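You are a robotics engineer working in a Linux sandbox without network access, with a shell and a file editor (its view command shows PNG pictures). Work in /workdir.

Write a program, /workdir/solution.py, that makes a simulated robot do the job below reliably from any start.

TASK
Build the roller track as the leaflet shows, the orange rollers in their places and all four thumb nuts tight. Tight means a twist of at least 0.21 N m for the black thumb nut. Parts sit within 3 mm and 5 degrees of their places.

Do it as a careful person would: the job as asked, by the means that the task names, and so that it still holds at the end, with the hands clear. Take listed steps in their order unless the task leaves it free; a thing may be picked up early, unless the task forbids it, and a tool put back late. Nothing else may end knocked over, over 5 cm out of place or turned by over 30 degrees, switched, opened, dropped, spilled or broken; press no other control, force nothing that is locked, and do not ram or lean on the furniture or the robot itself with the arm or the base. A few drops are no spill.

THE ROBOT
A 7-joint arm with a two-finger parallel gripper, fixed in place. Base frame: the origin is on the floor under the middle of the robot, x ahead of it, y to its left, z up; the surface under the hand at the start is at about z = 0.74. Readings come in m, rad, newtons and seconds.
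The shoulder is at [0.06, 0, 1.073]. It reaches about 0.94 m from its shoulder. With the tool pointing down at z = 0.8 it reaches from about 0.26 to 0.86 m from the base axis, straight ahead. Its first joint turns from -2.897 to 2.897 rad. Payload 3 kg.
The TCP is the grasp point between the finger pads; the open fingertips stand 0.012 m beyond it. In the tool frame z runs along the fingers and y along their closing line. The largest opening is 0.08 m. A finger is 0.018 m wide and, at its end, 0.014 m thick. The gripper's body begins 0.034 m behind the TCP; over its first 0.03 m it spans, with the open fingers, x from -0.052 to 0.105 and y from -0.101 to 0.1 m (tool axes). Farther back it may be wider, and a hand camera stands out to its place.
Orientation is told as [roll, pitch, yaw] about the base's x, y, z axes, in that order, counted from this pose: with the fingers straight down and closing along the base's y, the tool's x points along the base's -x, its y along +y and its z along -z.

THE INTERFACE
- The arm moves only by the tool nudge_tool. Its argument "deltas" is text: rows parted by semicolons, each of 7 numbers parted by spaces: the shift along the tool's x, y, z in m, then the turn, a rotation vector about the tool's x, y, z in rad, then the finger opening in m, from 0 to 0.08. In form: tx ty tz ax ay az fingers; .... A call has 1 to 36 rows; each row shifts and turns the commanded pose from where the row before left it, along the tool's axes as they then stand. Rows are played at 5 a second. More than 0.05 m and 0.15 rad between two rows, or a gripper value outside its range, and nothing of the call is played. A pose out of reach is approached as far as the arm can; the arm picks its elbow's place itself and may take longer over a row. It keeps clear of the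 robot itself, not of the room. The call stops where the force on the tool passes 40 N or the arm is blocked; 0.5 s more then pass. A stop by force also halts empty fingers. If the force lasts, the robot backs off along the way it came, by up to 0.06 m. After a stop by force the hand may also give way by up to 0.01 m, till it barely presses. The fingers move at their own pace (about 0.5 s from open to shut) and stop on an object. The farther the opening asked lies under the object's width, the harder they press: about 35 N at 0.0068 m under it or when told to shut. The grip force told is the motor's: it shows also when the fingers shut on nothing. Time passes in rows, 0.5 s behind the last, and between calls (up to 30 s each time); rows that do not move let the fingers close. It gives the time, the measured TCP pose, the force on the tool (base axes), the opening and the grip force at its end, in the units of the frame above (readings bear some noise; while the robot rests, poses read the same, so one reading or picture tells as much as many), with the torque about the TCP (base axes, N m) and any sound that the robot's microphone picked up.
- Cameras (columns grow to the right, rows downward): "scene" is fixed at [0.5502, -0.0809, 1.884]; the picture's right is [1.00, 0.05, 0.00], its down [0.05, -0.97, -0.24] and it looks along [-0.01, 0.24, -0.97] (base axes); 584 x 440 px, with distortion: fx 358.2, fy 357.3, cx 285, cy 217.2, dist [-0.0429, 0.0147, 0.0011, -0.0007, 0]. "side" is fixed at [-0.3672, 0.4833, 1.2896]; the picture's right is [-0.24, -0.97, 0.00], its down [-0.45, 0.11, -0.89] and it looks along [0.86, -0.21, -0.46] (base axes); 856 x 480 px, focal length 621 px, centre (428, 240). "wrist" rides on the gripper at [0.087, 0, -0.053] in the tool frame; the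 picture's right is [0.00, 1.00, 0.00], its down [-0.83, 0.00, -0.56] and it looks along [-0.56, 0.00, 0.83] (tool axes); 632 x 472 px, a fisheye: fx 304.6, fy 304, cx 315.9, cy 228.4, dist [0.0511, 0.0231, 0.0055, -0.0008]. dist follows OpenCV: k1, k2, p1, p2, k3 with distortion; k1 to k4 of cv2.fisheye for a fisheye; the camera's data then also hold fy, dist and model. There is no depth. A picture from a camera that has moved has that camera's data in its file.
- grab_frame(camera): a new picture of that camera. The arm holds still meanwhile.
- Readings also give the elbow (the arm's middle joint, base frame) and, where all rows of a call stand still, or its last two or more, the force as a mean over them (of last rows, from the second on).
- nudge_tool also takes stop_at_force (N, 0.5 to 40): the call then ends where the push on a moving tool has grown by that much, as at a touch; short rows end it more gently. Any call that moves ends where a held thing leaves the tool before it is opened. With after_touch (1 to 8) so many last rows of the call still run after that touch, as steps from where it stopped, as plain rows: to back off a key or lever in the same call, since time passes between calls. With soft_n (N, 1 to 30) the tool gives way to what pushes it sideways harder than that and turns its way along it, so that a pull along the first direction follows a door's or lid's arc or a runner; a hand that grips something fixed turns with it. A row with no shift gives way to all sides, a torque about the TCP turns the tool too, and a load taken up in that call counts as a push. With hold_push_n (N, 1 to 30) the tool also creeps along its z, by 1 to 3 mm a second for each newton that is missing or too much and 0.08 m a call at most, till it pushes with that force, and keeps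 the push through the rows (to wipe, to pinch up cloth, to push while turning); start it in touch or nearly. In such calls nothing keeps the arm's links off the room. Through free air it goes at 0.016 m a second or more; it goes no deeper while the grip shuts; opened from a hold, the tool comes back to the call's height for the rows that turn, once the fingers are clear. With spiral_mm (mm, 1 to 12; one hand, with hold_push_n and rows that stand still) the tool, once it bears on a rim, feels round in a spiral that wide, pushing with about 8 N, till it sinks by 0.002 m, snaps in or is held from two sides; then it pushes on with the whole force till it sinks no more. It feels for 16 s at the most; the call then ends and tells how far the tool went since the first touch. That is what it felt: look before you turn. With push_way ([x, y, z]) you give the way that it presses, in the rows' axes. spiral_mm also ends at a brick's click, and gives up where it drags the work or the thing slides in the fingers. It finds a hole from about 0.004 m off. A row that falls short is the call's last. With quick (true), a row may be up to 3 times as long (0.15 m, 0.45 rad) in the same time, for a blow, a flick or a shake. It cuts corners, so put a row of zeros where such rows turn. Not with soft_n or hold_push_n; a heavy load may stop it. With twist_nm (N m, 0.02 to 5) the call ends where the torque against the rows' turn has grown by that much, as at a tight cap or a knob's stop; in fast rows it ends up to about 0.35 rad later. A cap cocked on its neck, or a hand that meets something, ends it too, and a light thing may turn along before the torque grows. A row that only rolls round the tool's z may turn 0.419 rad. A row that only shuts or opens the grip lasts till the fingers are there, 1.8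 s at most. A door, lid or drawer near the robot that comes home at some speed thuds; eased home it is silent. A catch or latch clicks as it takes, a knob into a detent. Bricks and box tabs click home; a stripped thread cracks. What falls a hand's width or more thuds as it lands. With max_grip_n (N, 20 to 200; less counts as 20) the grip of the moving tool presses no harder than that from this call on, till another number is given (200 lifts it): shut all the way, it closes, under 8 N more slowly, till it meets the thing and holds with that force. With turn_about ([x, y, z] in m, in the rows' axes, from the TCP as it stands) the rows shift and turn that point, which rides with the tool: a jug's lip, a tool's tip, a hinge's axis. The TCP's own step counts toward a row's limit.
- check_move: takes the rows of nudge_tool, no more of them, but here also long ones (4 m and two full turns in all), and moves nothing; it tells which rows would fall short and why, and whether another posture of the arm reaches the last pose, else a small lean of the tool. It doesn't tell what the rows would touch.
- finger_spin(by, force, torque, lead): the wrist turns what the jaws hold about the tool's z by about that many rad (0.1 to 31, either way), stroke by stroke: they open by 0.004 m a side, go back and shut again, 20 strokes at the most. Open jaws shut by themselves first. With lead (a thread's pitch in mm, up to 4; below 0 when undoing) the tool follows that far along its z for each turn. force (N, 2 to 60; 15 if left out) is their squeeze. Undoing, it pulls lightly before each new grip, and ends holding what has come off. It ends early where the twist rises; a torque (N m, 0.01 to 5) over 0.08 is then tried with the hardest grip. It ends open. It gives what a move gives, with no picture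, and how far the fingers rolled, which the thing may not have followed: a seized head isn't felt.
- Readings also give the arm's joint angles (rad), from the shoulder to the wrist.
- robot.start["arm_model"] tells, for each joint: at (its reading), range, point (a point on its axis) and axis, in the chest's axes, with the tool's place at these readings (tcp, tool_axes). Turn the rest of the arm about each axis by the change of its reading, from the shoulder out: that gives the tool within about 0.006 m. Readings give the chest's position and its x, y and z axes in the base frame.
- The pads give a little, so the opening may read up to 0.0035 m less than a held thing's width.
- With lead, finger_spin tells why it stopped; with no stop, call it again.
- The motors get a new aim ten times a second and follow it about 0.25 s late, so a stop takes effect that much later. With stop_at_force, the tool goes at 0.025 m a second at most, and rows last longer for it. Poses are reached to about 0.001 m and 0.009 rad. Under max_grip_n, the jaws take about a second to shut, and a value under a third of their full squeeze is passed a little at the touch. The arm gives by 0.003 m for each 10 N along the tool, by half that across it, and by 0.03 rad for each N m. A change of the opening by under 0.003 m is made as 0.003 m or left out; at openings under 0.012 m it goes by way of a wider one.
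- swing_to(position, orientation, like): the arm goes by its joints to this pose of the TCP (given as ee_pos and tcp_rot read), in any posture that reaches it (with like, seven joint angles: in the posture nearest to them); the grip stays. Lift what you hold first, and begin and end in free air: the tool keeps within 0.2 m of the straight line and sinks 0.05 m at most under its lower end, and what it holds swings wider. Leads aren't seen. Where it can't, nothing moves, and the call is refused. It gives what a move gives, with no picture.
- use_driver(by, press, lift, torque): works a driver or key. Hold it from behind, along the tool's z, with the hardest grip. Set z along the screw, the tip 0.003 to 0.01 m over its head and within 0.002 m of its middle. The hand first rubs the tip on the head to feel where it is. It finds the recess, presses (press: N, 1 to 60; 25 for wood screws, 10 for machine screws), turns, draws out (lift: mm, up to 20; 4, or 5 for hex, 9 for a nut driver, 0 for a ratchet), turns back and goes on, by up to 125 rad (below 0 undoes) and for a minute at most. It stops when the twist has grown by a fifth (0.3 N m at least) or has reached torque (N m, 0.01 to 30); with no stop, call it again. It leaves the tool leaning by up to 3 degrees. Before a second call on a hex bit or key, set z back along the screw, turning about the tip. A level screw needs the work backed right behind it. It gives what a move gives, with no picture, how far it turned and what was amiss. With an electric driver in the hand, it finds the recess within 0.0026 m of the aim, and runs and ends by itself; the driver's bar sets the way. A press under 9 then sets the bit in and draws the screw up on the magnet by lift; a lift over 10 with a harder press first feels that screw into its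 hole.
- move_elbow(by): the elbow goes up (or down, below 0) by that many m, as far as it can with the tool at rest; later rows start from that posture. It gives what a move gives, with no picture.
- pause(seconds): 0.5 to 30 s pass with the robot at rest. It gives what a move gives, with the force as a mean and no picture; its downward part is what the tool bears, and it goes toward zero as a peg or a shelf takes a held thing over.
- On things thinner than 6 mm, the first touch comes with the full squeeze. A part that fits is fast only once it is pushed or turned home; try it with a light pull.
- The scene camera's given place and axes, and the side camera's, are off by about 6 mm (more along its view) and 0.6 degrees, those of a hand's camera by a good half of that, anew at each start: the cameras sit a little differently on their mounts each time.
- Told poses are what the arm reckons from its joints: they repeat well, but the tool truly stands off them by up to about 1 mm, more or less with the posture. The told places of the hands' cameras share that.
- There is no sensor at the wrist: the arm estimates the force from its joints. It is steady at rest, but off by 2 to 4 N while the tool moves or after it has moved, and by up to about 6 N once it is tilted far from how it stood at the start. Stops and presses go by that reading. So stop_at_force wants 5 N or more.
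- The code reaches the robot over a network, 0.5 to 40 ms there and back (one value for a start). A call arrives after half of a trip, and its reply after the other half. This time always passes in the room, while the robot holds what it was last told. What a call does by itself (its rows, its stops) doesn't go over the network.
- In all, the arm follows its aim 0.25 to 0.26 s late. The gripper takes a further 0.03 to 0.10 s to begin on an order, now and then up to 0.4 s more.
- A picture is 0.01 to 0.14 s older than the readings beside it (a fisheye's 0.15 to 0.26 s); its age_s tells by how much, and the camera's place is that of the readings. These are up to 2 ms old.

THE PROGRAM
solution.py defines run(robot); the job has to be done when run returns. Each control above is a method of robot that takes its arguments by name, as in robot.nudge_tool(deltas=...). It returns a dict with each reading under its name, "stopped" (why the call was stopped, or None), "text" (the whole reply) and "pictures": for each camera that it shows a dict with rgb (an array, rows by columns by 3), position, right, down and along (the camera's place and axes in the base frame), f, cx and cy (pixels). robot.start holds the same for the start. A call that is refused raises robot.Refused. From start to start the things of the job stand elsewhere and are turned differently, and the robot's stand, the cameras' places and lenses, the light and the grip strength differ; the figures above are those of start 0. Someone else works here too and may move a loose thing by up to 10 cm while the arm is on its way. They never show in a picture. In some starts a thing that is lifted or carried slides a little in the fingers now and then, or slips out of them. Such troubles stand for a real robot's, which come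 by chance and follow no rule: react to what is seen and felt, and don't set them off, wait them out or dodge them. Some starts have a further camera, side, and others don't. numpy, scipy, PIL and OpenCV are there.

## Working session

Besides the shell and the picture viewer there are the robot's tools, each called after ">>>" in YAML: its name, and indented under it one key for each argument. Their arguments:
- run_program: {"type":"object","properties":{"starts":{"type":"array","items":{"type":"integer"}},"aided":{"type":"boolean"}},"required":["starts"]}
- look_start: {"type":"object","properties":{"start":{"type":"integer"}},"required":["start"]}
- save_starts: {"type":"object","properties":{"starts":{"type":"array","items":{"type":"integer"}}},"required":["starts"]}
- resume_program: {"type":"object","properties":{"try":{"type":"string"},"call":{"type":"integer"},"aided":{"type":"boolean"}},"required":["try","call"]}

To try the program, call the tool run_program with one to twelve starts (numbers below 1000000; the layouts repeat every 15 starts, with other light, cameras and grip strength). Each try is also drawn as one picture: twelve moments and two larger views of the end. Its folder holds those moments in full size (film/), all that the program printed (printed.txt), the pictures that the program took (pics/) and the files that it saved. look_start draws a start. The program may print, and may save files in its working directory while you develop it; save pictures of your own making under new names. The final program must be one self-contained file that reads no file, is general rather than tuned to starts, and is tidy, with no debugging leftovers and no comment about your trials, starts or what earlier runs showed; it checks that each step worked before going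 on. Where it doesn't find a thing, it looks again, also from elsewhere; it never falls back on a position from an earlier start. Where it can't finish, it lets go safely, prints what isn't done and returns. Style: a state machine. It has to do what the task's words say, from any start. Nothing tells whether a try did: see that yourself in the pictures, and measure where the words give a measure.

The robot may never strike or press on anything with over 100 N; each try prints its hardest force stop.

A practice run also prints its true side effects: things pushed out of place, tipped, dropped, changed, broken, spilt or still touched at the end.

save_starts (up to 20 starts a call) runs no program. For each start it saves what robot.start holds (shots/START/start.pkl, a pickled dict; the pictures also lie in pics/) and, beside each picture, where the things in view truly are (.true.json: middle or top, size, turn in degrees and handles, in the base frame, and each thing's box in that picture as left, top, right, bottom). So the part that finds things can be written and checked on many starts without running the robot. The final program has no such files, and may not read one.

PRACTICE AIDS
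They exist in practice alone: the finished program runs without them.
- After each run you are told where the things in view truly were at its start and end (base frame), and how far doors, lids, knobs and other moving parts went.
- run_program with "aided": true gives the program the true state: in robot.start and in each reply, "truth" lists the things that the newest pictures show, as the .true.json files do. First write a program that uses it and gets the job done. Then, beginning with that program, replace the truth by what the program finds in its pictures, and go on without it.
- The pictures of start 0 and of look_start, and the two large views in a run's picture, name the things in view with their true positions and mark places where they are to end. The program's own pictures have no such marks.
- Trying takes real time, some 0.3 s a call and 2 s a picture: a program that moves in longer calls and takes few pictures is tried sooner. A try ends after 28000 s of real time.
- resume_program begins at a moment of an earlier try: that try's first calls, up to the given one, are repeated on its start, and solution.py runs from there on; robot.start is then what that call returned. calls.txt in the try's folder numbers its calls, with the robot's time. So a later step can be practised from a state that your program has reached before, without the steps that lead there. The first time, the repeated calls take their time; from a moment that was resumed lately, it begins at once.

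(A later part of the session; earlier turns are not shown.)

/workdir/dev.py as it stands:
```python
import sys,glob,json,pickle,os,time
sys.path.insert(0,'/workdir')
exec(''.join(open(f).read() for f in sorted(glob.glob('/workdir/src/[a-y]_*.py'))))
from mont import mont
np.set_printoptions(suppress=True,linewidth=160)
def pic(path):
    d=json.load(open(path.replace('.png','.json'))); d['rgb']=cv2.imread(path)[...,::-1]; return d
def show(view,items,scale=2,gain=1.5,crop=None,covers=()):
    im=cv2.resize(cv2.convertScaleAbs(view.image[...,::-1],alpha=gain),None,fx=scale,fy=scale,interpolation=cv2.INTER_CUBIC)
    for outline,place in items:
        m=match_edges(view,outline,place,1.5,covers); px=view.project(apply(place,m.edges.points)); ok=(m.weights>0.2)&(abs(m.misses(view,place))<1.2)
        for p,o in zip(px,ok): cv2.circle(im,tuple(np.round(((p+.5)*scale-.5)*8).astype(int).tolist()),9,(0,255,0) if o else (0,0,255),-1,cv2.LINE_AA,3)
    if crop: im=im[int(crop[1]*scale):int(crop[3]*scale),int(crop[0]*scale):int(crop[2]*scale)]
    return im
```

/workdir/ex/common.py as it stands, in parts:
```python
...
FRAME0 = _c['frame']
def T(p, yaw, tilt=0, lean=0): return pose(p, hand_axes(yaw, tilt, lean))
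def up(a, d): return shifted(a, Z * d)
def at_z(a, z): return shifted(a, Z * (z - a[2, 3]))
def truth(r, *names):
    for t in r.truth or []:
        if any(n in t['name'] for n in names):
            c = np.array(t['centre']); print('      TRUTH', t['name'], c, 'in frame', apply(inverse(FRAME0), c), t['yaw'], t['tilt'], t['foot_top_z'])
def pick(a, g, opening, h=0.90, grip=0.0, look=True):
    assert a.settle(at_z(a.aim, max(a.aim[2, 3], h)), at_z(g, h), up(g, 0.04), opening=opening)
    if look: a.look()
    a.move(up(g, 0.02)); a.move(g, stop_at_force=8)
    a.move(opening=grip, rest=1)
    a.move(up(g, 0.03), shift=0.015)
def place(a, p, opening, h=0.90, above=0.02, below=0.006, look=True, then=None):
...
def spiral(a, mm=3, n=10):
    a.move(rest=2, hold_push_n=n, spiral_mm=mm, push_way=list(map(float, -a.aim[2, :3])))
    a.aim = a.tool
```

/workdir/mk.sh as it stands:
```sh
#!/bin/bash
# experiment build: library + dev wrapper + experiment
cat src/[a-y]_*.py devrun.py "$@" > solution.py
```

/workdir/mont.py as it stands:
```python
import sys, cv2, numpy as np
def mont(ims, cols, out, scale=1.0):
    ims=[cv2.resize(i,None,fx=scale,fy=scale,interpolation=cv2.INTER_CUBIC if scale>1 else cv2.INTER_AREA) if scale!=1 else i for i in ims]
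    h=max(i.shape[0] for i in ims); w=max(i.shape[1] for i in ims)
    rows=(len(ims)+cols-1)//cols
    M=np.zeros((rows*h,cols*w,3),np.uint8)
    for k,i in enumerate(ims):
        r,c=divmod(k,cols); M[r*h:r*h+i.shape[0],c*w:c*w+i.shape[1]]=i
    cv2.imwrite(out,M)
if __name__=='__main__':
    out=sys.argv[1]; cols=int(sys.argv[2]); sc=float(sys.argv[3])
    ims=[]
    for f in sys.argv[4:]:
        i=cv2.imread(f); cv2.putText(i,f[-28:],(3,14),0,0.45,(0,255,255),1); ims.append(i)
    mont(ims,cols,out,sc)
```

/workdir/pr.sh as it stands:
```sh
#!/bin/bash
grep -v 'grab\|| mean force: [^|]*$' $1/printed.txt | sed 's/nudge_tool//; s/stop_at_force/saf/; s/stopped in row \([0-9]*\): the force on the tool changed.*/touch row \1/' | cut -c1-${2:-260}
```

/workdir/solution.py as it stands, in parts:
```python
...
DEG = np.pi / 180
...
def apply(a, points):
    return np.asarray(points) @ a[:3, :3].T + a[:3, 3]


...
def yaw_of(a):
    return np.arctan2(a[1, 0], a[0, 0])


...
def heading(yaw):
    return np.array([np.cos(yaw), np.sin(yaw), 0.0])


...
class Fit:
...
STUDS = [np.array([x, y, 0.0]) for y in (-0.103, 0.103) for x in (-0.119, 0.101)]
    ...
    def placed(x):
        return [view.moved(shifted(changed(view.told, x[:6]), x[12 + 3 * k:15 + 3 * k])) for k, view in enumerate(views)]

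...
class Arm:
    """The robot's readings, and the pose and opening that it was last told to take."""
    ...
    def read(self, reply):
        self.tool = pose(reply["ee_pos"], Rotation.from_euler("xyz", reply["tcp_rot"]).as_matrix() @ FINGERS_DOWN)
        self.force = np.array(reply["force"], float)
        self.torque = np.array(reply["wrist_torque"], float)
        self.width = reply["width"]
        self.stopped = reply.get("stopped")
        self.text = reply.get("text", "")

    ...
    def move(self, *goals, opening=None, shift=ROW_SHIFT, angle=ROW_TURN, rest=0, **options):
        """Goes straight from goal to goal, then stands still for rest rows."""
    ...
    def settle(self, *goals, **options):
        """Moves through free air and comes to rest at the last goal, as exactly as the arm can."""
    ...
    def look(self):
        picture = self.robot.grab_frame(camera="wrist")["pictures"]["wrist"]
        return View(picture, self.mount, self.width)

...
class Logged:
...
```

View /workdir/v/b.png

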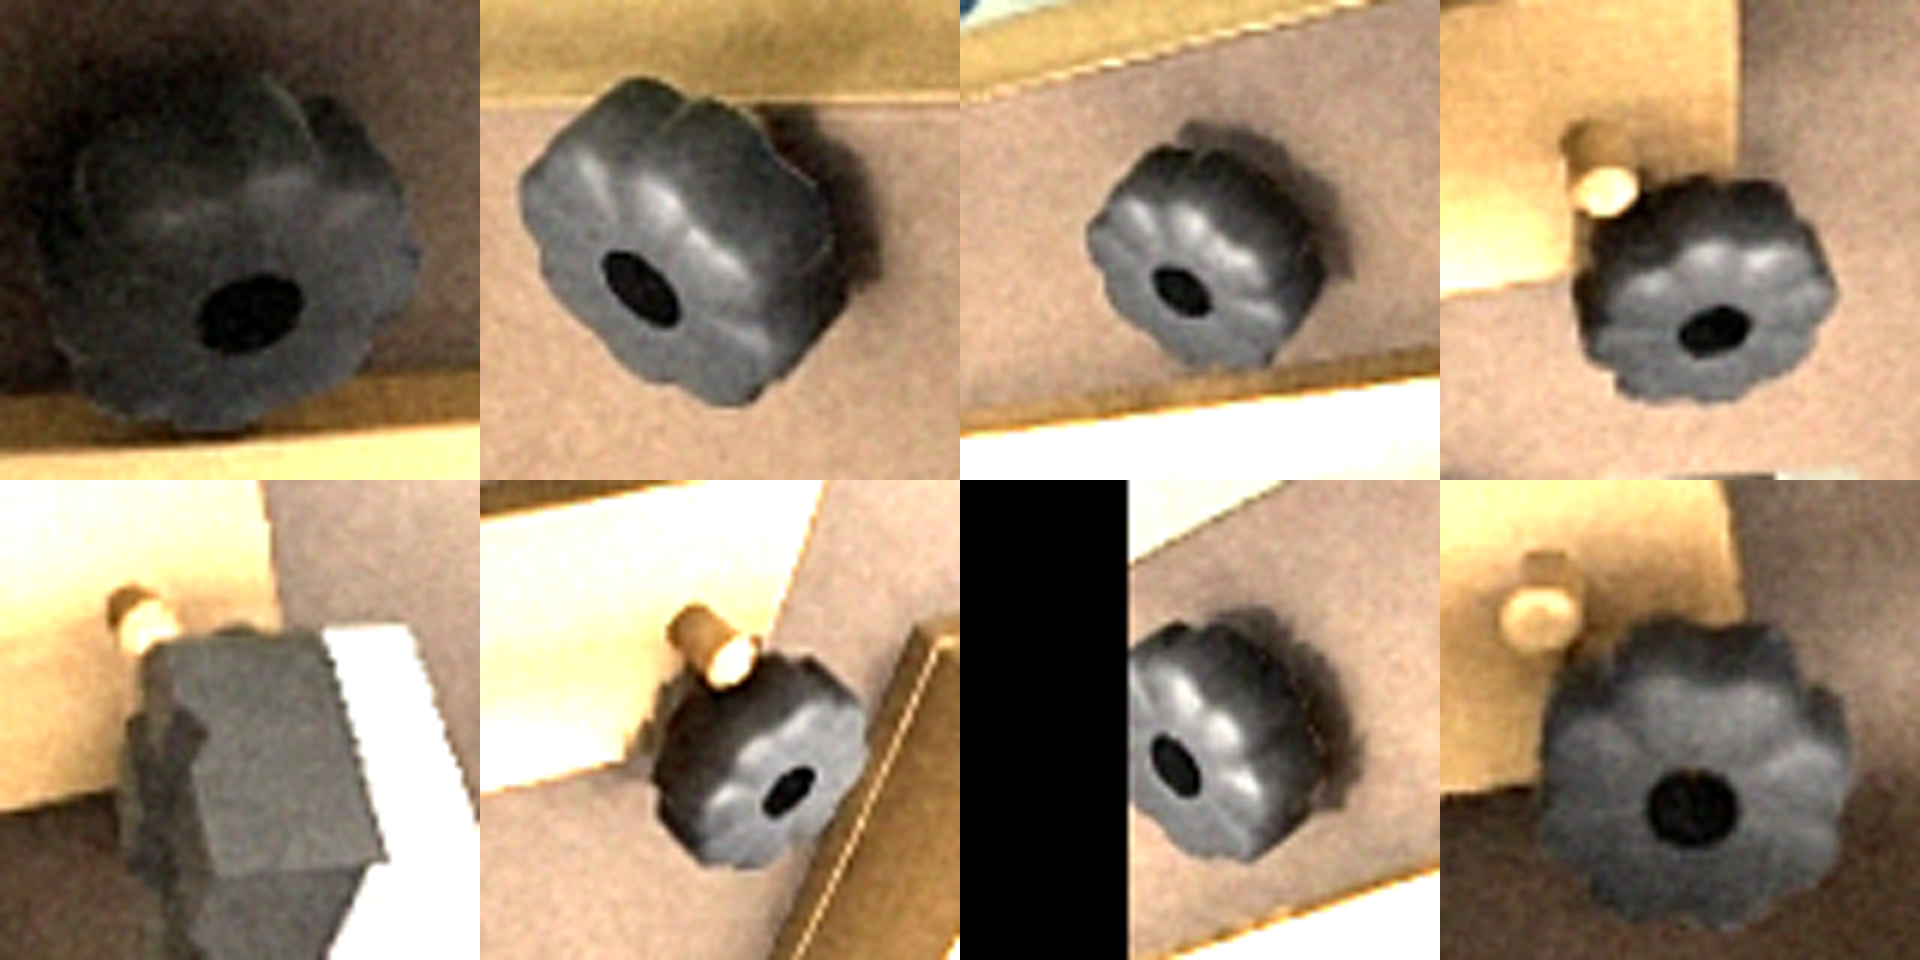

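```bash
cd /workdir
tail -3 runs/009_start0/calls.txt
cat > ex/e5.py <<'EOF'
def run(robot):
    r = Logged(robot); a = Arm(r); a.opening = 0.05
    fy = yaw_of(FRAME0); ky = 28 * DEG
    print('RAIL'); off = 0.032; tilt = 0
    pick(a, T(np.r_[.8045, .0165, 0.763] - heading(ky) * off, ky, tilt), 0.034)
    place(a, T(apply(FRAME0, [-0.009 - off, -0.103, 0.028 + 0.009]), fy, tilt), 0.028, h=0.91, above=0.04, below=0.002)
    truth(r, 'rail')
    print('NUT')
    pick(a, T([.4453, .1127, 0.7545], 0.8), 0.044)
    p = T(apply(FRAME0, STUDS[0] + Z * (0.054 + 0.0145)), 0.8)
    a.settle(at_z(a.aim, 0.90), at_z(p, 0.90), up(p, 0.008)); a.look()
    a.move(up(p, -0.012), stop_at_force=6, shift=0.002); a.move(rest=3); a.look()
    spiral(a, 2, 8); a.look()
    for k in range(4):
        o = r.finger_spin(by=[6.3, 20, 31, 31][k], lead=1.25, torque=0.3); a.read(o); a.look()
        print(o['text'])
EOF
./mk.sh ex/common.py ex/e5.py && python3 -c "import solution"
```

```text
179 291.0 s nudge_tool
180 291.0 s grab_frame
181 291.9 s nudge_tool
```

>>> resume_program:
  try: "009_start0"
  call: 181
  aided: true

```text
start 0: the program ran to its end; ended at 495 s after 36 calls; force stops 0; side effects: none; picture: runs/010_start0/film.png
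truly, at the start (base frame, m): track frame middle [0.593, 0.303, 0.789], turned -42.0 degrees; grey track roller middle [0.248, 0.436, 0.766], turned 46.0 degrees; grey track roller middle [0.31, 0.499, 0.766], turned 46.0 degrees; grey track roller middle [0.341, 0.53, 0.766], turned 46.0 degrees; grey track roller middle [0.402, 0.593, 0.766], turned 46.0 degrees; orange brake roller middle [0.279, 0.468, 0.766], turned 46.0 degrees; grey track roller middle [0.433, 0.625, 0.766], turned 46.0 degrees; orange brake roller middle [0.372, 0.562, 0.766], turned 46.0 degrees; axle keeper middle [0.757, 0.104, 0.757], turned 28.0 degrees; yellow guide rail middle [0.804, 0.016, 0.76], turned 28.0 degrees; axle keeper middle [0.781, 0.06, 0.757], turned 28.0 degrees; yellow guide rail middle [0.828, -0.028, 0.76], turned 28.0 degrees; red end stop middle [0.852, -0.075, 0.784], turned 28.0 degrees; white spacer middle [0.483, 0.067, 0.751], turned -81.0 degrees; white spacer middle [0.479, 0.196, 0.749], turned -43.0 degrees; white spacer middle [0.55, 0.136, 0.751], turned 137.0 degrees
truly, at the end (base frame, m): track frame middle [0.593, 0.302, 0.789], turned -41.0 degrees; grey track roller middle [0.488, 0.396, 0.779], turned -41.0 degrees; grey track roller middle [0.52, 0.366, 0.779], turned -41.0 degrees; grey track roller middle [0.552, 0.337, 0.779], turned -41.0 degrees; grey track roller middle [0.586, 0.307, 0.779], turned -42.0 degrees; orange brake roller middle [0.619, 0.279, 0.779], turned -41.0 degrees; grey track roller middle [0.651, 0.249, 0.779], turned -42.0 degrees; orange brake roller middle [0.685, 0.22, 0.779], turned -41.0 degrees; axle keeper middle [0.757, 0.104, 0.757], turned 28.0 degrees; yellow guide rail middle [0.789, 0.028, 0.76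], turned 31.0 degrees; axle keeper middle [0.781, 0.06, 0.757], turned 28.0 degrees; yellow guide rail middle [0.827, -0.03, 0.76], turned 27.0 degrees; red end stop middle [0.75, -0.072, 0.77], turned 9.0 degrees; white spacer middle [0.483, 0.067, 0.751], turned -81.0 degrees; white spacer middle [0.479, 0.196, 0.749], turned -43.0 degrees; white spacer middle [0.55, 0.136, 0.751], turned 137.0 degrees
: [[1.0, 0.0, 0.0], [0.0, 1.0, 0.0], [0.0, 0.0, 1.0]]
fingers rolled: 6.301
strokes: 4
   #31 finger_spin 1 {'by': 20, 'lead': 1.25, 'torque': 0.3} t 415.7 [0.4354, 0.3048, 0.8418] [0.023, 0.005, -1.154] F [-0.1, -0.6, 0.6] T [0.19, 0.11, 0.04] w 0.0426 0.1 
      | mean force: [-0.15, -0.52, 0.52] | fingers rolled: 17.628 | strokes: 7
   #32 grab {'camera': 'wrist'}
time_s: 415.7
ee_pos: [0.4354, 0.3048, 0.8418]
tcp_rot: [0.023, 0.005, -1.154]
force: [-0.1, -0.6, 0.6]
mean force: [-0.15, -0.52, 0.52]
wrist_torque: [0.19, 0.11, 0.04]
width: 0.0426
grasp_force: 0.1
joint angles: [0.707, 0.239, -0.023, 2.47, 0.01, 0.41, 1.829]
elbow: [0.1791, 0.099, 1.3609]
chest position: [0.0001, 0.0001, 1.0729]
chest axes: [[1.0, 0.0, 0.0], [0.0, 1.0, 0.0], [0.0, 0.0, 1.0]]
fingers rolled: 17.628
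strokes: 7
   #33 finger_spin 1 {'by': 31, 'lead': 1.25, 'torque': 0.3} t 483.8 [0.4353, 0.3038, 0.8395] [-0.015, -0.012, 1.518] F [-1.0, -0.1, 0.3] T [0.16, -0.11, 0.05] w 0.0429 0.1 STOP
      | mean force: [-0.73, -0.32, 0.22] | fingers rolled: 14.015 | strokes: 7 | stopped: the twist at the wrist rose to the torque asked for
   #34 grab {'camera': 'wrist'}
time_s: 483.8
ee_pos: [0.4353, 0.3038, 0.8395]
tcp_rot: [-0.015, -0.012, 1.518]
force: [-1.0, -0.1, 0.3]
mean force: [-0.73, -0.32, 0.22]
wrist_torque: [0.16, -0.11, 0.05]
width: 0.0429
grasp_force: 0.1
joint angles: [0.824, 0.246, -0.131, 2.47, 0.077, 0.41, -0.892]
elbow: [0.1739, 0.107, 1.3589]
chest position: [0.0001, 0.0001, 1.0729]
chest axes: [[1.0, 0.0, 0.0], [0.0, 1.0, 0.0], [0.0, 0.0, 1.0]]
fingers rolled: 14.015
strokes: 7
stopped: the twist at the wrist rose to the torque asked for
   #35 finger_spin 1 {'by': 31, 'lead': 1.25, 'torque': 0.3} t 495.4 [0.4353, 0.3039, 0.8395] [-0.005, -0.015, 1.475] F [-0.1, 0.4, -0.6] T [0.07, -0.19, 0.05] w 0.0432 0.1 STOP
      | mean force: [-0.08, 0.35, -0.56] | fingers rolled: 0.035 | strokes: 2 | stopped: the twist at the wrist rose to the torque asked for
   #36 grab {'camera': 'wrist'}
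time_s: 495.4
ee_pos: [0.4353, 0.3039, 0.8395]
tcp_rot: [-0.005, -0.015, 1.475]
force: [-0.1, 0.4, -0.6]
mean force: [-0.08, 0.35, -0.56]
wrist_torque: [0.07, -0.19, 0.05]
width: 0.0432
grasp_force: 0.1
joint angles: [0.81, 0.248, -0.12, 2.464, 0.087, 0.421, -0.86]
elbow: [0.175, 0.1071, 1.3589]
chest position: [0.0001, 0.0001, 1.0729]
chest axes: [[1.0, 0.0, 0.0], [0.0, 1.0, 0.0], [0.0, 0.0, 1.0]]
fingers rolled: 0.035
strokes: 2
stopped: the twist at the wrist rose to the torque asked for
```

```bash
cd /workdir; ./pr.sh runs/010_start0 600 | grep -v 'TRUTH.*roller' | grep -v '^[a-z]' | sed -n 1,95p; ls runs/010_start0/pics/*wrist.png | xargs -n1 basename | tr '\n' ' '
```

```text
RAIL
   #1  22 {} t 286.4 [0.7769, 0.0017, 0.8042] [-0.002, 0.004, 0.485] F [-1.2, -0.6, 0.4] T [0.2, -0.26, 0.0] w 0.034 0.1 
   #2  4 {} t 287.7 [0.7768, 0.0016, 0.8033] [-0.002, 0.004, 0.485] F [-0.9, -0.3, 0.7] T [0.29, -0.18, 0.09] w 0.034 0.1 
   #4  1 {} t 288.5 [0.7778, 0.0015, 0.7857] [-0.005, 0.003, 0.485] F [-1.5, -0.3, 4.9] T [0.0, -0.19, 0.09] w 0.034 0.1 
   #5  1 {'saf': 8} t 289.6 [0.7775, 0.0018, 0.7857] [-0.009, -0.003, 0.485] F [-1.3, 0.1, 2.5] T [0.08, -0.08, -0.02] w 0.034 0.2 STOP
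      | touch row 1
   #6  1 {} t 290.5 [0.7772, 0.0016, 0.7848] [0.002, 0.002, 0.483] F [-0.8, 0.2, 0.7] T [0.13, -0.07, -0.05] w 0.0 27.5 
   #7  1 {} t 291.2 [0.7753, 0.0017, 0.7921] [0.002, 0.0, 0.494] F [-1.2, 0.1, 0.4] T [0.19, -0.13, -0.1] w 0.0 26.7 
   #8  17 {} t 295.1 [0.4938, 0.2517, 0.865] [0.002, 0.007, -0.719] F [-1.1, 1.4, 0.7] T [-0.03, -0.11, 0.01] w 0.0 27.1 
   #9  4 {} t 296.4 [0.4936, 0.2528, 0.8625] [0.002, 0.007, -0.719] F [-1.2, 0.8, 1.4] T [-0.01, -0.11, 0.07] w 0.0 27.3 
   #10  4 {} t 297.7 [0.4936, 0.2528, 0.8625] [0.002, 0.007, -0.728] F [-1.2, 1.1, 1.4] T [-0.11, -0.06, 0.02] w 0.0 27.0 
   #12  15 {'saf': 8} t 301.3 [0.494, 0.2529, 0.8206] [0.002, 0.007, -0.728] F [-0.9, -0.7, 1.5] T [0.14, -0.17, -0.14] w 0.0 27.1 
   short by -1.6000000000000458
   #13  2 {} t 302.4 [0.494, 0.2529, 0.8206] [0.002, 0.007, -0.728] F [-0.9, -0.6, 1.8] T [0.13, -0.16, -0.15] w 0.0281 0.0 
   #14  5 {} t 303.9 [0.4938, 0.2522, 0.8805] [0.002, 0.007, -0.728] F [-0.4, -1.4, -1.5] T [0.32, -0.17, -0.08] w 0.0281 0.1 
      TRUTH yellow guide rail [0.789 0.028 0.76 ] in frame [ 0.3287 -0.0758 -0.0252] 31.0 0 [0.754, 0.766]
      TRUTH yellow guide rail [ 0.827 -0.03   0.76 ] in frame [ 0.3956 -0.0939 -0.0252] 27.0 0 [0.754, 0.766]
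NUT
   #16  18 {} t 308.1 [0.4446, 0.1126, 0.7946] [0.007, 0.0, 0.799] F [-0.9, 0.0, 0.6] T [0.03, -0.19, -0.03] w 0.0439 0.1 
   #18  1 {} t 308.8 [0.4445, 0.1126, 0.7747] [0.007, 0.0, 0.799] F [-1.8, -0.9, -0.2] T [0.14, -0.22, -0.09] w 0.0439 0.0 
   #19  1 {'saf': 8} t 310.1 [0.4438, 0.1124, 0.7539] [0.007, 0.002, 0.799] F [-0.7, -0.8, 1.3] T [0.09, -0.07, 0.04] w 0.0439 0.0 
   #20  1 {} t 311.6 [0.4437, 0.1124, 0.7538] [0.007, 0.002, 0.799] F [-1.0, -0.8, 1.4] T [0.09, -0.08, 0.04] w 0.029 34.7 
   #21  2 {} t 312.5 [0.4445, 0.1126, 0.7849] [0.007, 0.0, 0.799] F [0.3, -1.0, -1.1] T [0.3, 0.07, -0.1] w 0.029 34.4 
   #22  12 {} t 315.4 [0.4357, 0.3046, 0.8626] [0.003, 0.004, 0.801] F [-1.0, 0.2, -0.4] T [0.1, -0.09, -0.04] w 0.0284 34.8 
   #24  11 {'saf': 6} t 317.5 [0.4358, 0.3044, 0.8517] [0.003, 0.004, 0.801] F [-1.2, -0.4, 1.8] T [0.08, -0.13, 0.01] w 0.0284 35.8 STOP
      | touch row 8
   #25  3 {} t 318.6 [0.4358, 0.3045, 0.8517] [0.003, 0.004, 0.801] F [-1.4, -0.5, 1.3] T [0.1, -0.13, 0.02] w 0.0284 35.2 
   #27  2 {'hold_push_n': 8, 'spiral_mm': 2, 'push_way': [2.264667939375743e-19, -1.4209241188974577e-19, 0.9999999999999999]} t 325.9 [0.435, 0.3043, 0.8461] [-0.001, -0.016, 0.799] F [0.1, -0.1, 2.4] T [0.17, -0.01, 0.05] w 0.0274 30.7 STOP
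      | mean force: [-1.75, -0.51, 8.91] | the tool went since the first touch: [-0.0012, -0.0005, -0.0049] | stopped in row 2: it sank and bears again, or is held from two sides; the commanded pose is now the measured one
   #29 finger_spin 1 {'by': 6.3, 'lead': 1.25, 'torque': 0.3} t 353.4 [0.4355, 0.305, 0.845] [-0.007, -0.026, 0.776] F [-1.2, -0.7, -0.8] T [0.24, -0.1, -0.07] w 0.0426 0.1 
      | mean force: [-1.23, -0.59, -0.85] | fingers rolled: 6.301 | strokes: 4
   #31 finger_spin 1 {'by': 20, 'lead': 1.25, 'torque': 0.3} t 415.7 [0.4354, 0.3048, 0.8418] [0.023, 0.005, -1.154] F [-0.1, -0.6, 0.6] T [0.19, 0.11, 0.04] w 0.0426 0.1 
      | mean force: [-0.15, -0.52, 0.52] | fingers rolled: 17.628 | strokes: 7
   #33 finger_spin 1 {'by': 31, 'lead': 1.25, 'torque': 0.3} t 483.8 [0.4353, 0.3038, 0.8395] [-0.015, -0.012, 1.518] F [-1.0, -0.1, 0.3] T [0.16, -0.11, 0.05] w 0.0429 0.1 STOP
      | mean force: [-0.73, -0.32, 0.22] | fingers rolled: 14.015 | strokes: 7 | stopped: the twist at the wrist rose to the torque asked for
   #35 finger_spin 1 {'by': 31, 'lead': 1.25, 'torque': 0.3} t 495.4 [0.4353, 0.3039, 0.8395] [-0.005, -0.015, 1.475] F [-0.1, 0.4, -0.6] T [0.07, -0.19, 0.05] w 0.0432 0.1 STOP
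      | mean force: [-0.08, 0.35, -0.56] | fingers rolled: 0.035 | strokes: 2 | stopped: the twist at the wrist rose to the torque asked for
218_wrist.png 227_wrist.png 231_wrist.png 233_wrist.png 240_wrist.png 243_wrist.png 245_wrist.png 248_wrist.png 251_wrist.png 254_wrist.png 256_wrist.png 
```

```bash
cd /workdir && python3 - <<'EOF'
from dev import *
ims=[]
for n in (233,240,243,245,248,251,254,256):
    f=f'runs/010_start0/pics/{n}_wrist.png'
    im=cv2.imread(f)[190:460,180:450]
    ims.append(cv2.resize(cv2.convertScaleAbs(im,alpha=2.5),None,fx=1.8,fy=1.8,interpolation=cv2.INTER_CUBIC))
mont(ims,4,'v/b.png')
EOF
diff <(head -181 runs/009_start0/calls.txt) <(head -181 runs/010_start0/calls.txt) | head -30
```

```text
83,181c83,181
< 83 145.2 s nudge_tool
< 84 145.2 s grab_frame
< 85 148.2 s nudge_tool
< 86 153.2 s nudge_tool
< 87 154.5 s nudge_tool
< 88 156.0 s nudge_tool
< 89 156.0 s grab_frame
< 90 158.6 s nudge_tool
< 91 158.6 s grab_frame
< 92 159.3 s nudge_tool
< 93 160.6 s nudge_tool
< 94 161.5 s nudge_tool
< 95 162.4 s nudge_tool
< 96 166.4 s nudge_tool
< 97 167.7 s nudge_tool
< 98 167.7 s grab_frame
< 99 169.6 s nudge_tool
< 100 170.7 s nudge_tool
< 101 172.2 s nudge_tool
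< 102 172.2 s grab_frame
< 103 176.0 s nudge_tool
< 104 177.3 s nudge_tool
< 105 178.6 s nudge_tool
< 106 178.6 s grab_frame
< 107 179.3 s nudge_tool
< 108 180.7 s nudge_tool
< 109 181.6 s nudge_tool
< 110 182.5 s nudge_tool
< 111 186.4 s nudge_tool
```

View /workdir/v/b.png

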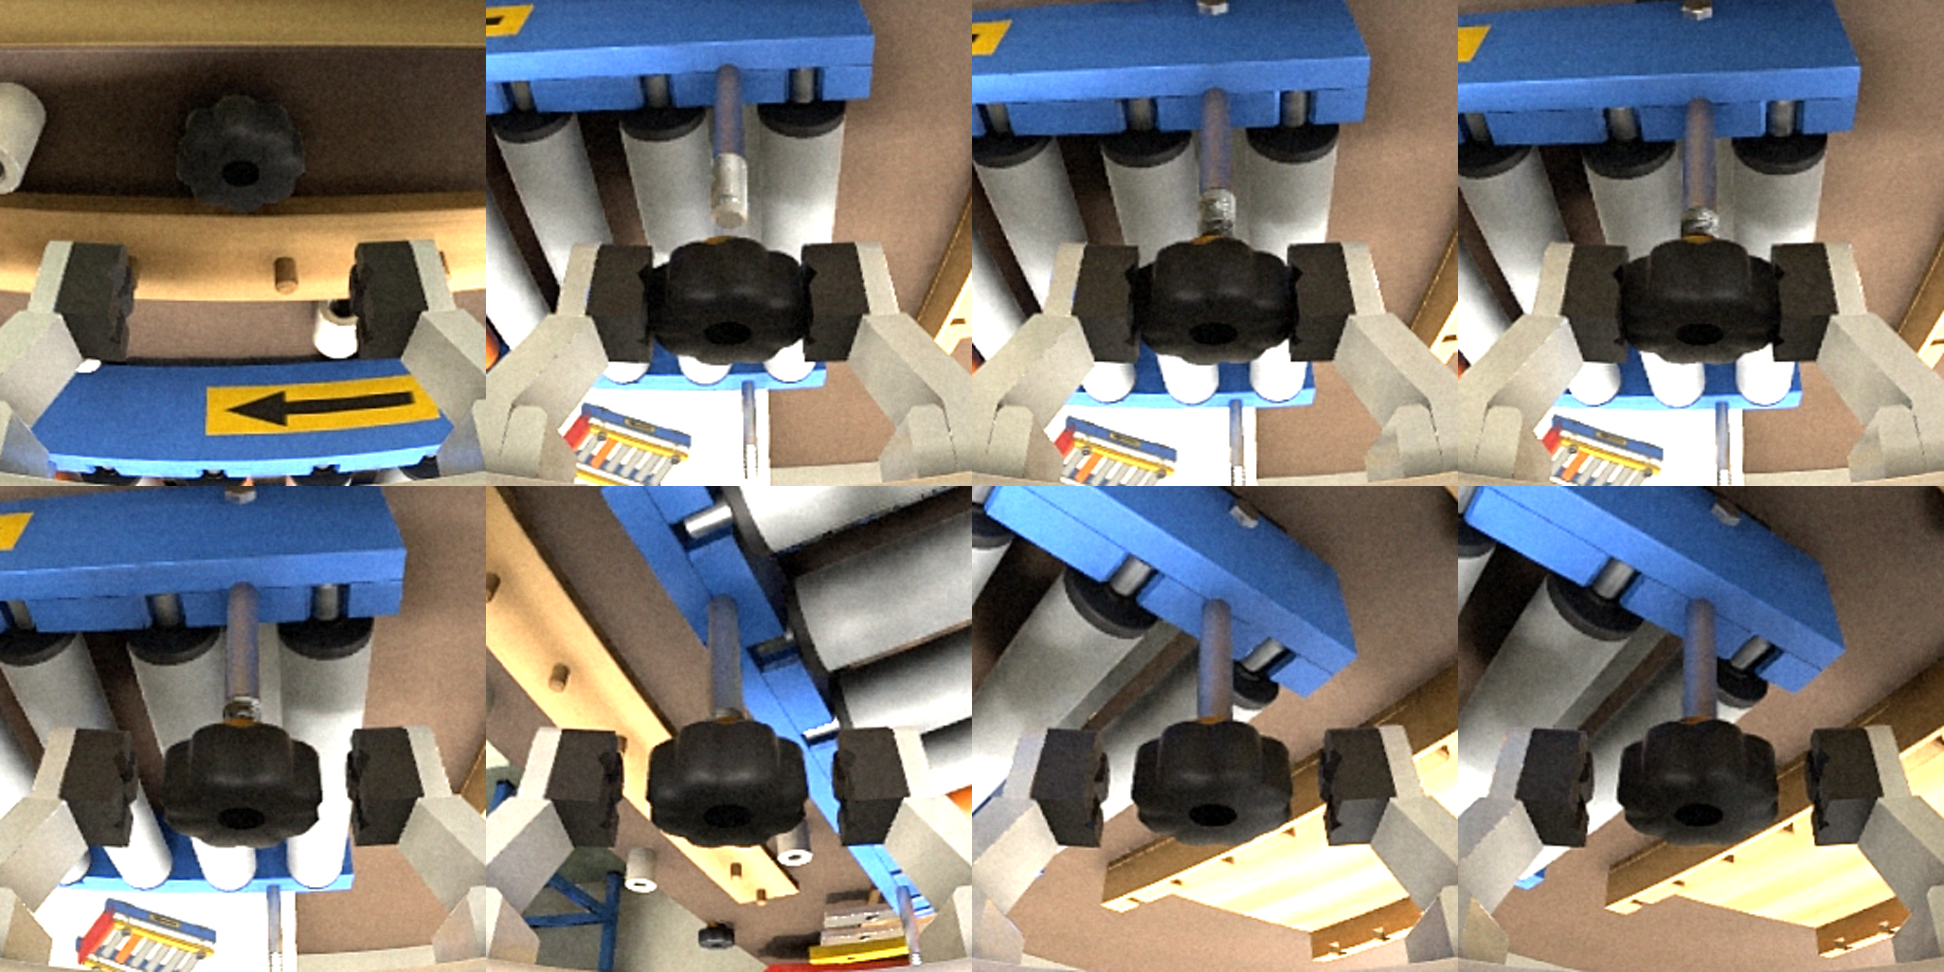

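```bash
cd /workdir
cat > ex/e6.py <<'EOF'
def run(robot):
    r = Logged(robot); a = Arm(r)
    fy = yaw_of(FRAME0); ky = 28 * DEG
    for name, c, z, off, op in (('stop', (.852, -.075), .809, 0.095, 0.024), ('rail', (.8045, .0165), .763, 0.09, 0.034), ('keeper', (.7575, .1045), .763, 0.07, 0.034)):
        print(name)
        g = T(np.r_[c, z] - heading(ky) * off, ky, -10 * DEG)
        pick(a, g, op, h=0.88, look=False)
        a.move(up(g, 0.05)); a.move(up(g, 0.09), up(g, 0.05), up(g, 0.09), up(g, 0.05), rest=5); a.look(); truth(r, name)
        a.move(up(g, 0.005), shift=0.01); a.move(g, stop_at_force=8); a.move(opening=op, rest=2); a.move(up(g, 0.05))
    print('NUT'); tilt = -15 * DEG
    pick(a, T([.4453, .1127, 0.7605], 0.5, tilt), 0.044)
    c = apply(FRAME0, STUDS[0] + Z * (0.054 + 0.0205)); y0 = 0.7
    p = T(c, y0 + 0.7, tilt)
    a.settle(at_z(a.aim, 0.90), at_z(p, 0.90), up(p, 0.008)); a.look()
    a.move(up(p, -0.012), stop_at_force=6, shift=0.002); a.move(rest=3); a.look()
    spiral(a, 2, 8); a.look()
    z = a.tool[2, 3]
    for k in range(34):
        start = T(np.r_[c[:2], z], y0 + 0.7, tilt); z -= 1.4 * 0.00125 / 2 / np.pi
        end = T(np.r_[c[:2], z], y0 - 0.7, tilt)
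        a.move(opening=0.038, rest=1); a.move(start, quick=True, angle=0.3, rest=1)
        a.move(opening=0.025, rest=1)
        if not a.move(end, twist_nm=0.2): break
        if k % 8 == 0: a.look()
    print('SEATED?', k); a.move(rest=4); a.look()
    a.move(opening=0.038, rest=4); a.move(T(np.r_[c[:2], z], y0 + 0.5, tilt), rest=4); a.move(opening=0.0, rest=4)
    for k in range(24):
        a.move(T(np.r_[c[:2], z], y0 + 0.5 - 0.02 * (k + 1) - 0.06 * max(k - 14, 0), tilt), rest=4)
    a.look()
    a.move(opening=0.04, rest=4); a.move(up(a.aim, 0.05)); a.look(); truth(r, 'frame')
EOF
./mk.sh ex/common.py ex/e6.py && python3 -c "import solution"
```

```text
(no output)
```

>>> run_program:
  starts: [0]
  aided: true

```text
start 0: the program ran to its end; ended at 159 s after 104 calls; force stops 0; side effects: none; picture: runs/011_start0/film.png
truly, at the start (base frame, m): track frame middle [0.593, 0.303, 0.789], turned -42.0 degrees; grey track roller middle [0.248, 0.436, 0.766], turned 46.0 degrees; grey track roller middle [0.31, 0.499, 0.766], turned 46.0 degrees; grey track roller middle [0.341, 0.53, 0.766], turned 46.0 degrees; grey track roller middle [0.402, 0.593, 0.766], turned 46.0 degrees; orange brake roller middle [0.279, 0.468, 0.766], turned 46.0 degrees; grey track roller middle [0.433, 0.625, 0.766], turned 46.0 degrees; orange brake roller middle [0.372, 0.562, 0.766], turned 46.0 degrees; axle keeper middle [0.757, 0.104, 0.757], turned 28.0 degrees; yellow guide rail middle [0.804, 0.016, 0.76], turned 28.0 degrees; axle keeper middle [0.781, 0.06, 0.757], turned 28.0 degrees; yellow guide rail middle [0.828, -0.028, 0.76], turned 28.0 degrees; red end stop middle [0.852, -0.075, 0.784], turned 28.0 degrees; white spacer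 middle [0.483, 0.067, 0.751], turned -81.0 degrees; white spacer middle [0.479, 0.196, 0.749], turned -43.0 degrees; white spacer middle [0.55, 0.136, 0.751], turned 137.0 degrees
truly, at the end (base frame, m): track frame middle [0.592, 0.302, 0.789], turned -41.0 degrees; grey track roller middle [0.248, 0.436, 0.766], turned 46.0 degrees; grey track roller middle [0.31, 0.499, 0.766], turned 46.0 degrees; grey track roller middle [0.341, 0.53, 0.766], turned 46.0 degrees; grey track roller middle [0.402, 0.593, 0.766], turned 46.0 degrees; orange brake roller middle [0.279, 0.468, 0.766], turned 46.0 degrees; grey track roller middle [0.433, 0.625, 0.766], turned 46.0 degrees; orange brake roller middle [0.372, 0.562, 0.766], turned 46.0 degrees; axle keeper middle [0.758, 0.103, 0.757], turned 28.0 degrees; yellow guide rail middle [0.804, 0.015, 0.76], turned 28.0 degrees; axle keeper middle [0.781, 0.06, 0.757], turned 28.0 degrees; yellow guide rail middle [0.828, -0.028, 0.76], turned 28.0 degrees; red end stop middle [0.852, -0.075, 0.784], turned 28.0 degrees; white spacer middle [0.483, 0.067, 0.751], turned -81.0 degrees; white spacer middle [0.479, 0.196, 0.749], turned -43.0 degrees; white spacer middle [0.55, 0.136, 0.751], turned 137.0 degrees
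0.23, -0.08, 0.18] w 0.029 34.9 
      | mean force: [-0.5, -2.19, -0.33]
   #90 nudge_tool 5 {} t 141.7 [0.4343, 0.3035, 0.8521] [0.003, -0.256, 0.921] F [-1.1, -2.0, -0.6] T [0.19, -0.08, 0.0] w 0.029 35.0 
      | mean force: [-1.23, -1.85, -0.53]
   #91 nudge_tool 5 {} t 143.2 [0.4343, 0.3035, 0.8521] [0.002, -0.252, 0.899] F [-0.7, -2.2, -0.3] T [0.24, -0.06, 0.01] w 0.029 35.3 
      | mean force: [-0.91, -2.03, -0.3]
   #92 nudge_tool 5 {} t 144.7 [0.4343, 0.3035, 0.8521] [0.002, -0.251, 0.819] F [-0.5, -2.8, -0.8] T [0.27, -0.12, -0.11] w 0.029 34.8 
      | mean force: [-0.45, -2.59, -0.68]
   #93 nudge_tool 5 {} t 146.2 [0.4343, 0.3035, 0.8521] [0.002, -0.251, 0.736] F [-0.8, -2.5, -0.6] T [0.19, -0.11, 0.02] w 0.029 35.0 
      | mean force: [-0.79, -2.54, -0.58]
   #94 nudge_tool 5 {} t 147.7 [0.4343, 0.3035, 0.8521] [0.002, -0.251, 0.66] F [-0.9, -2.3, -0.7] T [0.11, -0.16, 0.09] w 0.029 34.9 
      | mean force: [-0.8, -2.32, -0.61]
   #95 nudge_tool 5 {} t 149.2 [0.4343, 0.3035, 0.852] [0.002, -0.251, 0.583] F [0.0, -2.1, -0.6] T [0.17, -0.04, 0.06] w 0.029 34.9 
      | mean force: [-0.03, -2.05, -0.56]
   #96 nudge_tool 5 {} t 150.8 [0.4343, 0.3036, 0.852] [0.002, -0.251, 0.496] F [-0.6, -1.4, -0.6] T [0.09, -0.19, -0.03] w 0.029 35.0 
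      | mean force: [-0.55, -1.25, -0.65]
   #97 nudge_tool 5 {} t 152.3 [0.4343, 0.3036, 0.852] [0.0, -0.249, 0.421] F [-1.1, -1.0, -0.6] T [0.09, -0.14, 0.08] w 0.029 34.8 
      | mean force: [-1.03, -1.0, -0.59]
   #98 nudge_tool 5 {} t 153.8 [0.4343, 0.3036, 0.852] [0.0, -0.25, 0.34] F [-1.7, -1.4, -0.4] T [0.04, -0.13, -0.1] w 0.029 35.1 
      | mean force: [-1.78, -1.32, -0.5]
   #99 nudge_tool 5 {} t 155.3 [0.4344, 0.3036, 0.852] [0.0, -0.25, 0.26] F [-1.6, -2.0, -0.2] T [0.19, -0.17, -0.08] w 0.029 35.1 
      | mean force: [-1.75, -1.88, -0.26]
   #100 nudge_tool 5 {} t 156.8 [0.4343, 0.3035, 0.8521] [-0.002, -0.256, 0.184] F [-2.2, -0.9, -0.1] T [0.04, -0.34, 0.14] w 0.029 35.1 
      | mean force: [-1.56, -1.39, -0.02]
   #101 grab {'camera': 'wrist'}
   #102 nudge_tool 4 {} t 158.4 [0.4343, 0.3036, 0.8521] [-0.011, -0.256, 0.185] F [-2.4, -0.8, -0.3] T [0.0, -0.33, 0.07] w 0.0399 0.0 
      | mean force: [-2.3, -0.89, -0.34]
   #103 nudge_tool 2 {} t 159.3 [0.4343, 0.3042, 0.9019] [-0.012, -0.256, 0.186] F [-3.0, -0.4, -0.1] T [-0.03, -0.29, -0.01] w 0.0399 0.1 
   #104 grab {'camera': 'wrist'}
      TRUTH track frame [0.592 0.302 0.789] in frame [-0.0005 -0.0017  0.0038] -41.0 0 [0.74, 0.839]
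```

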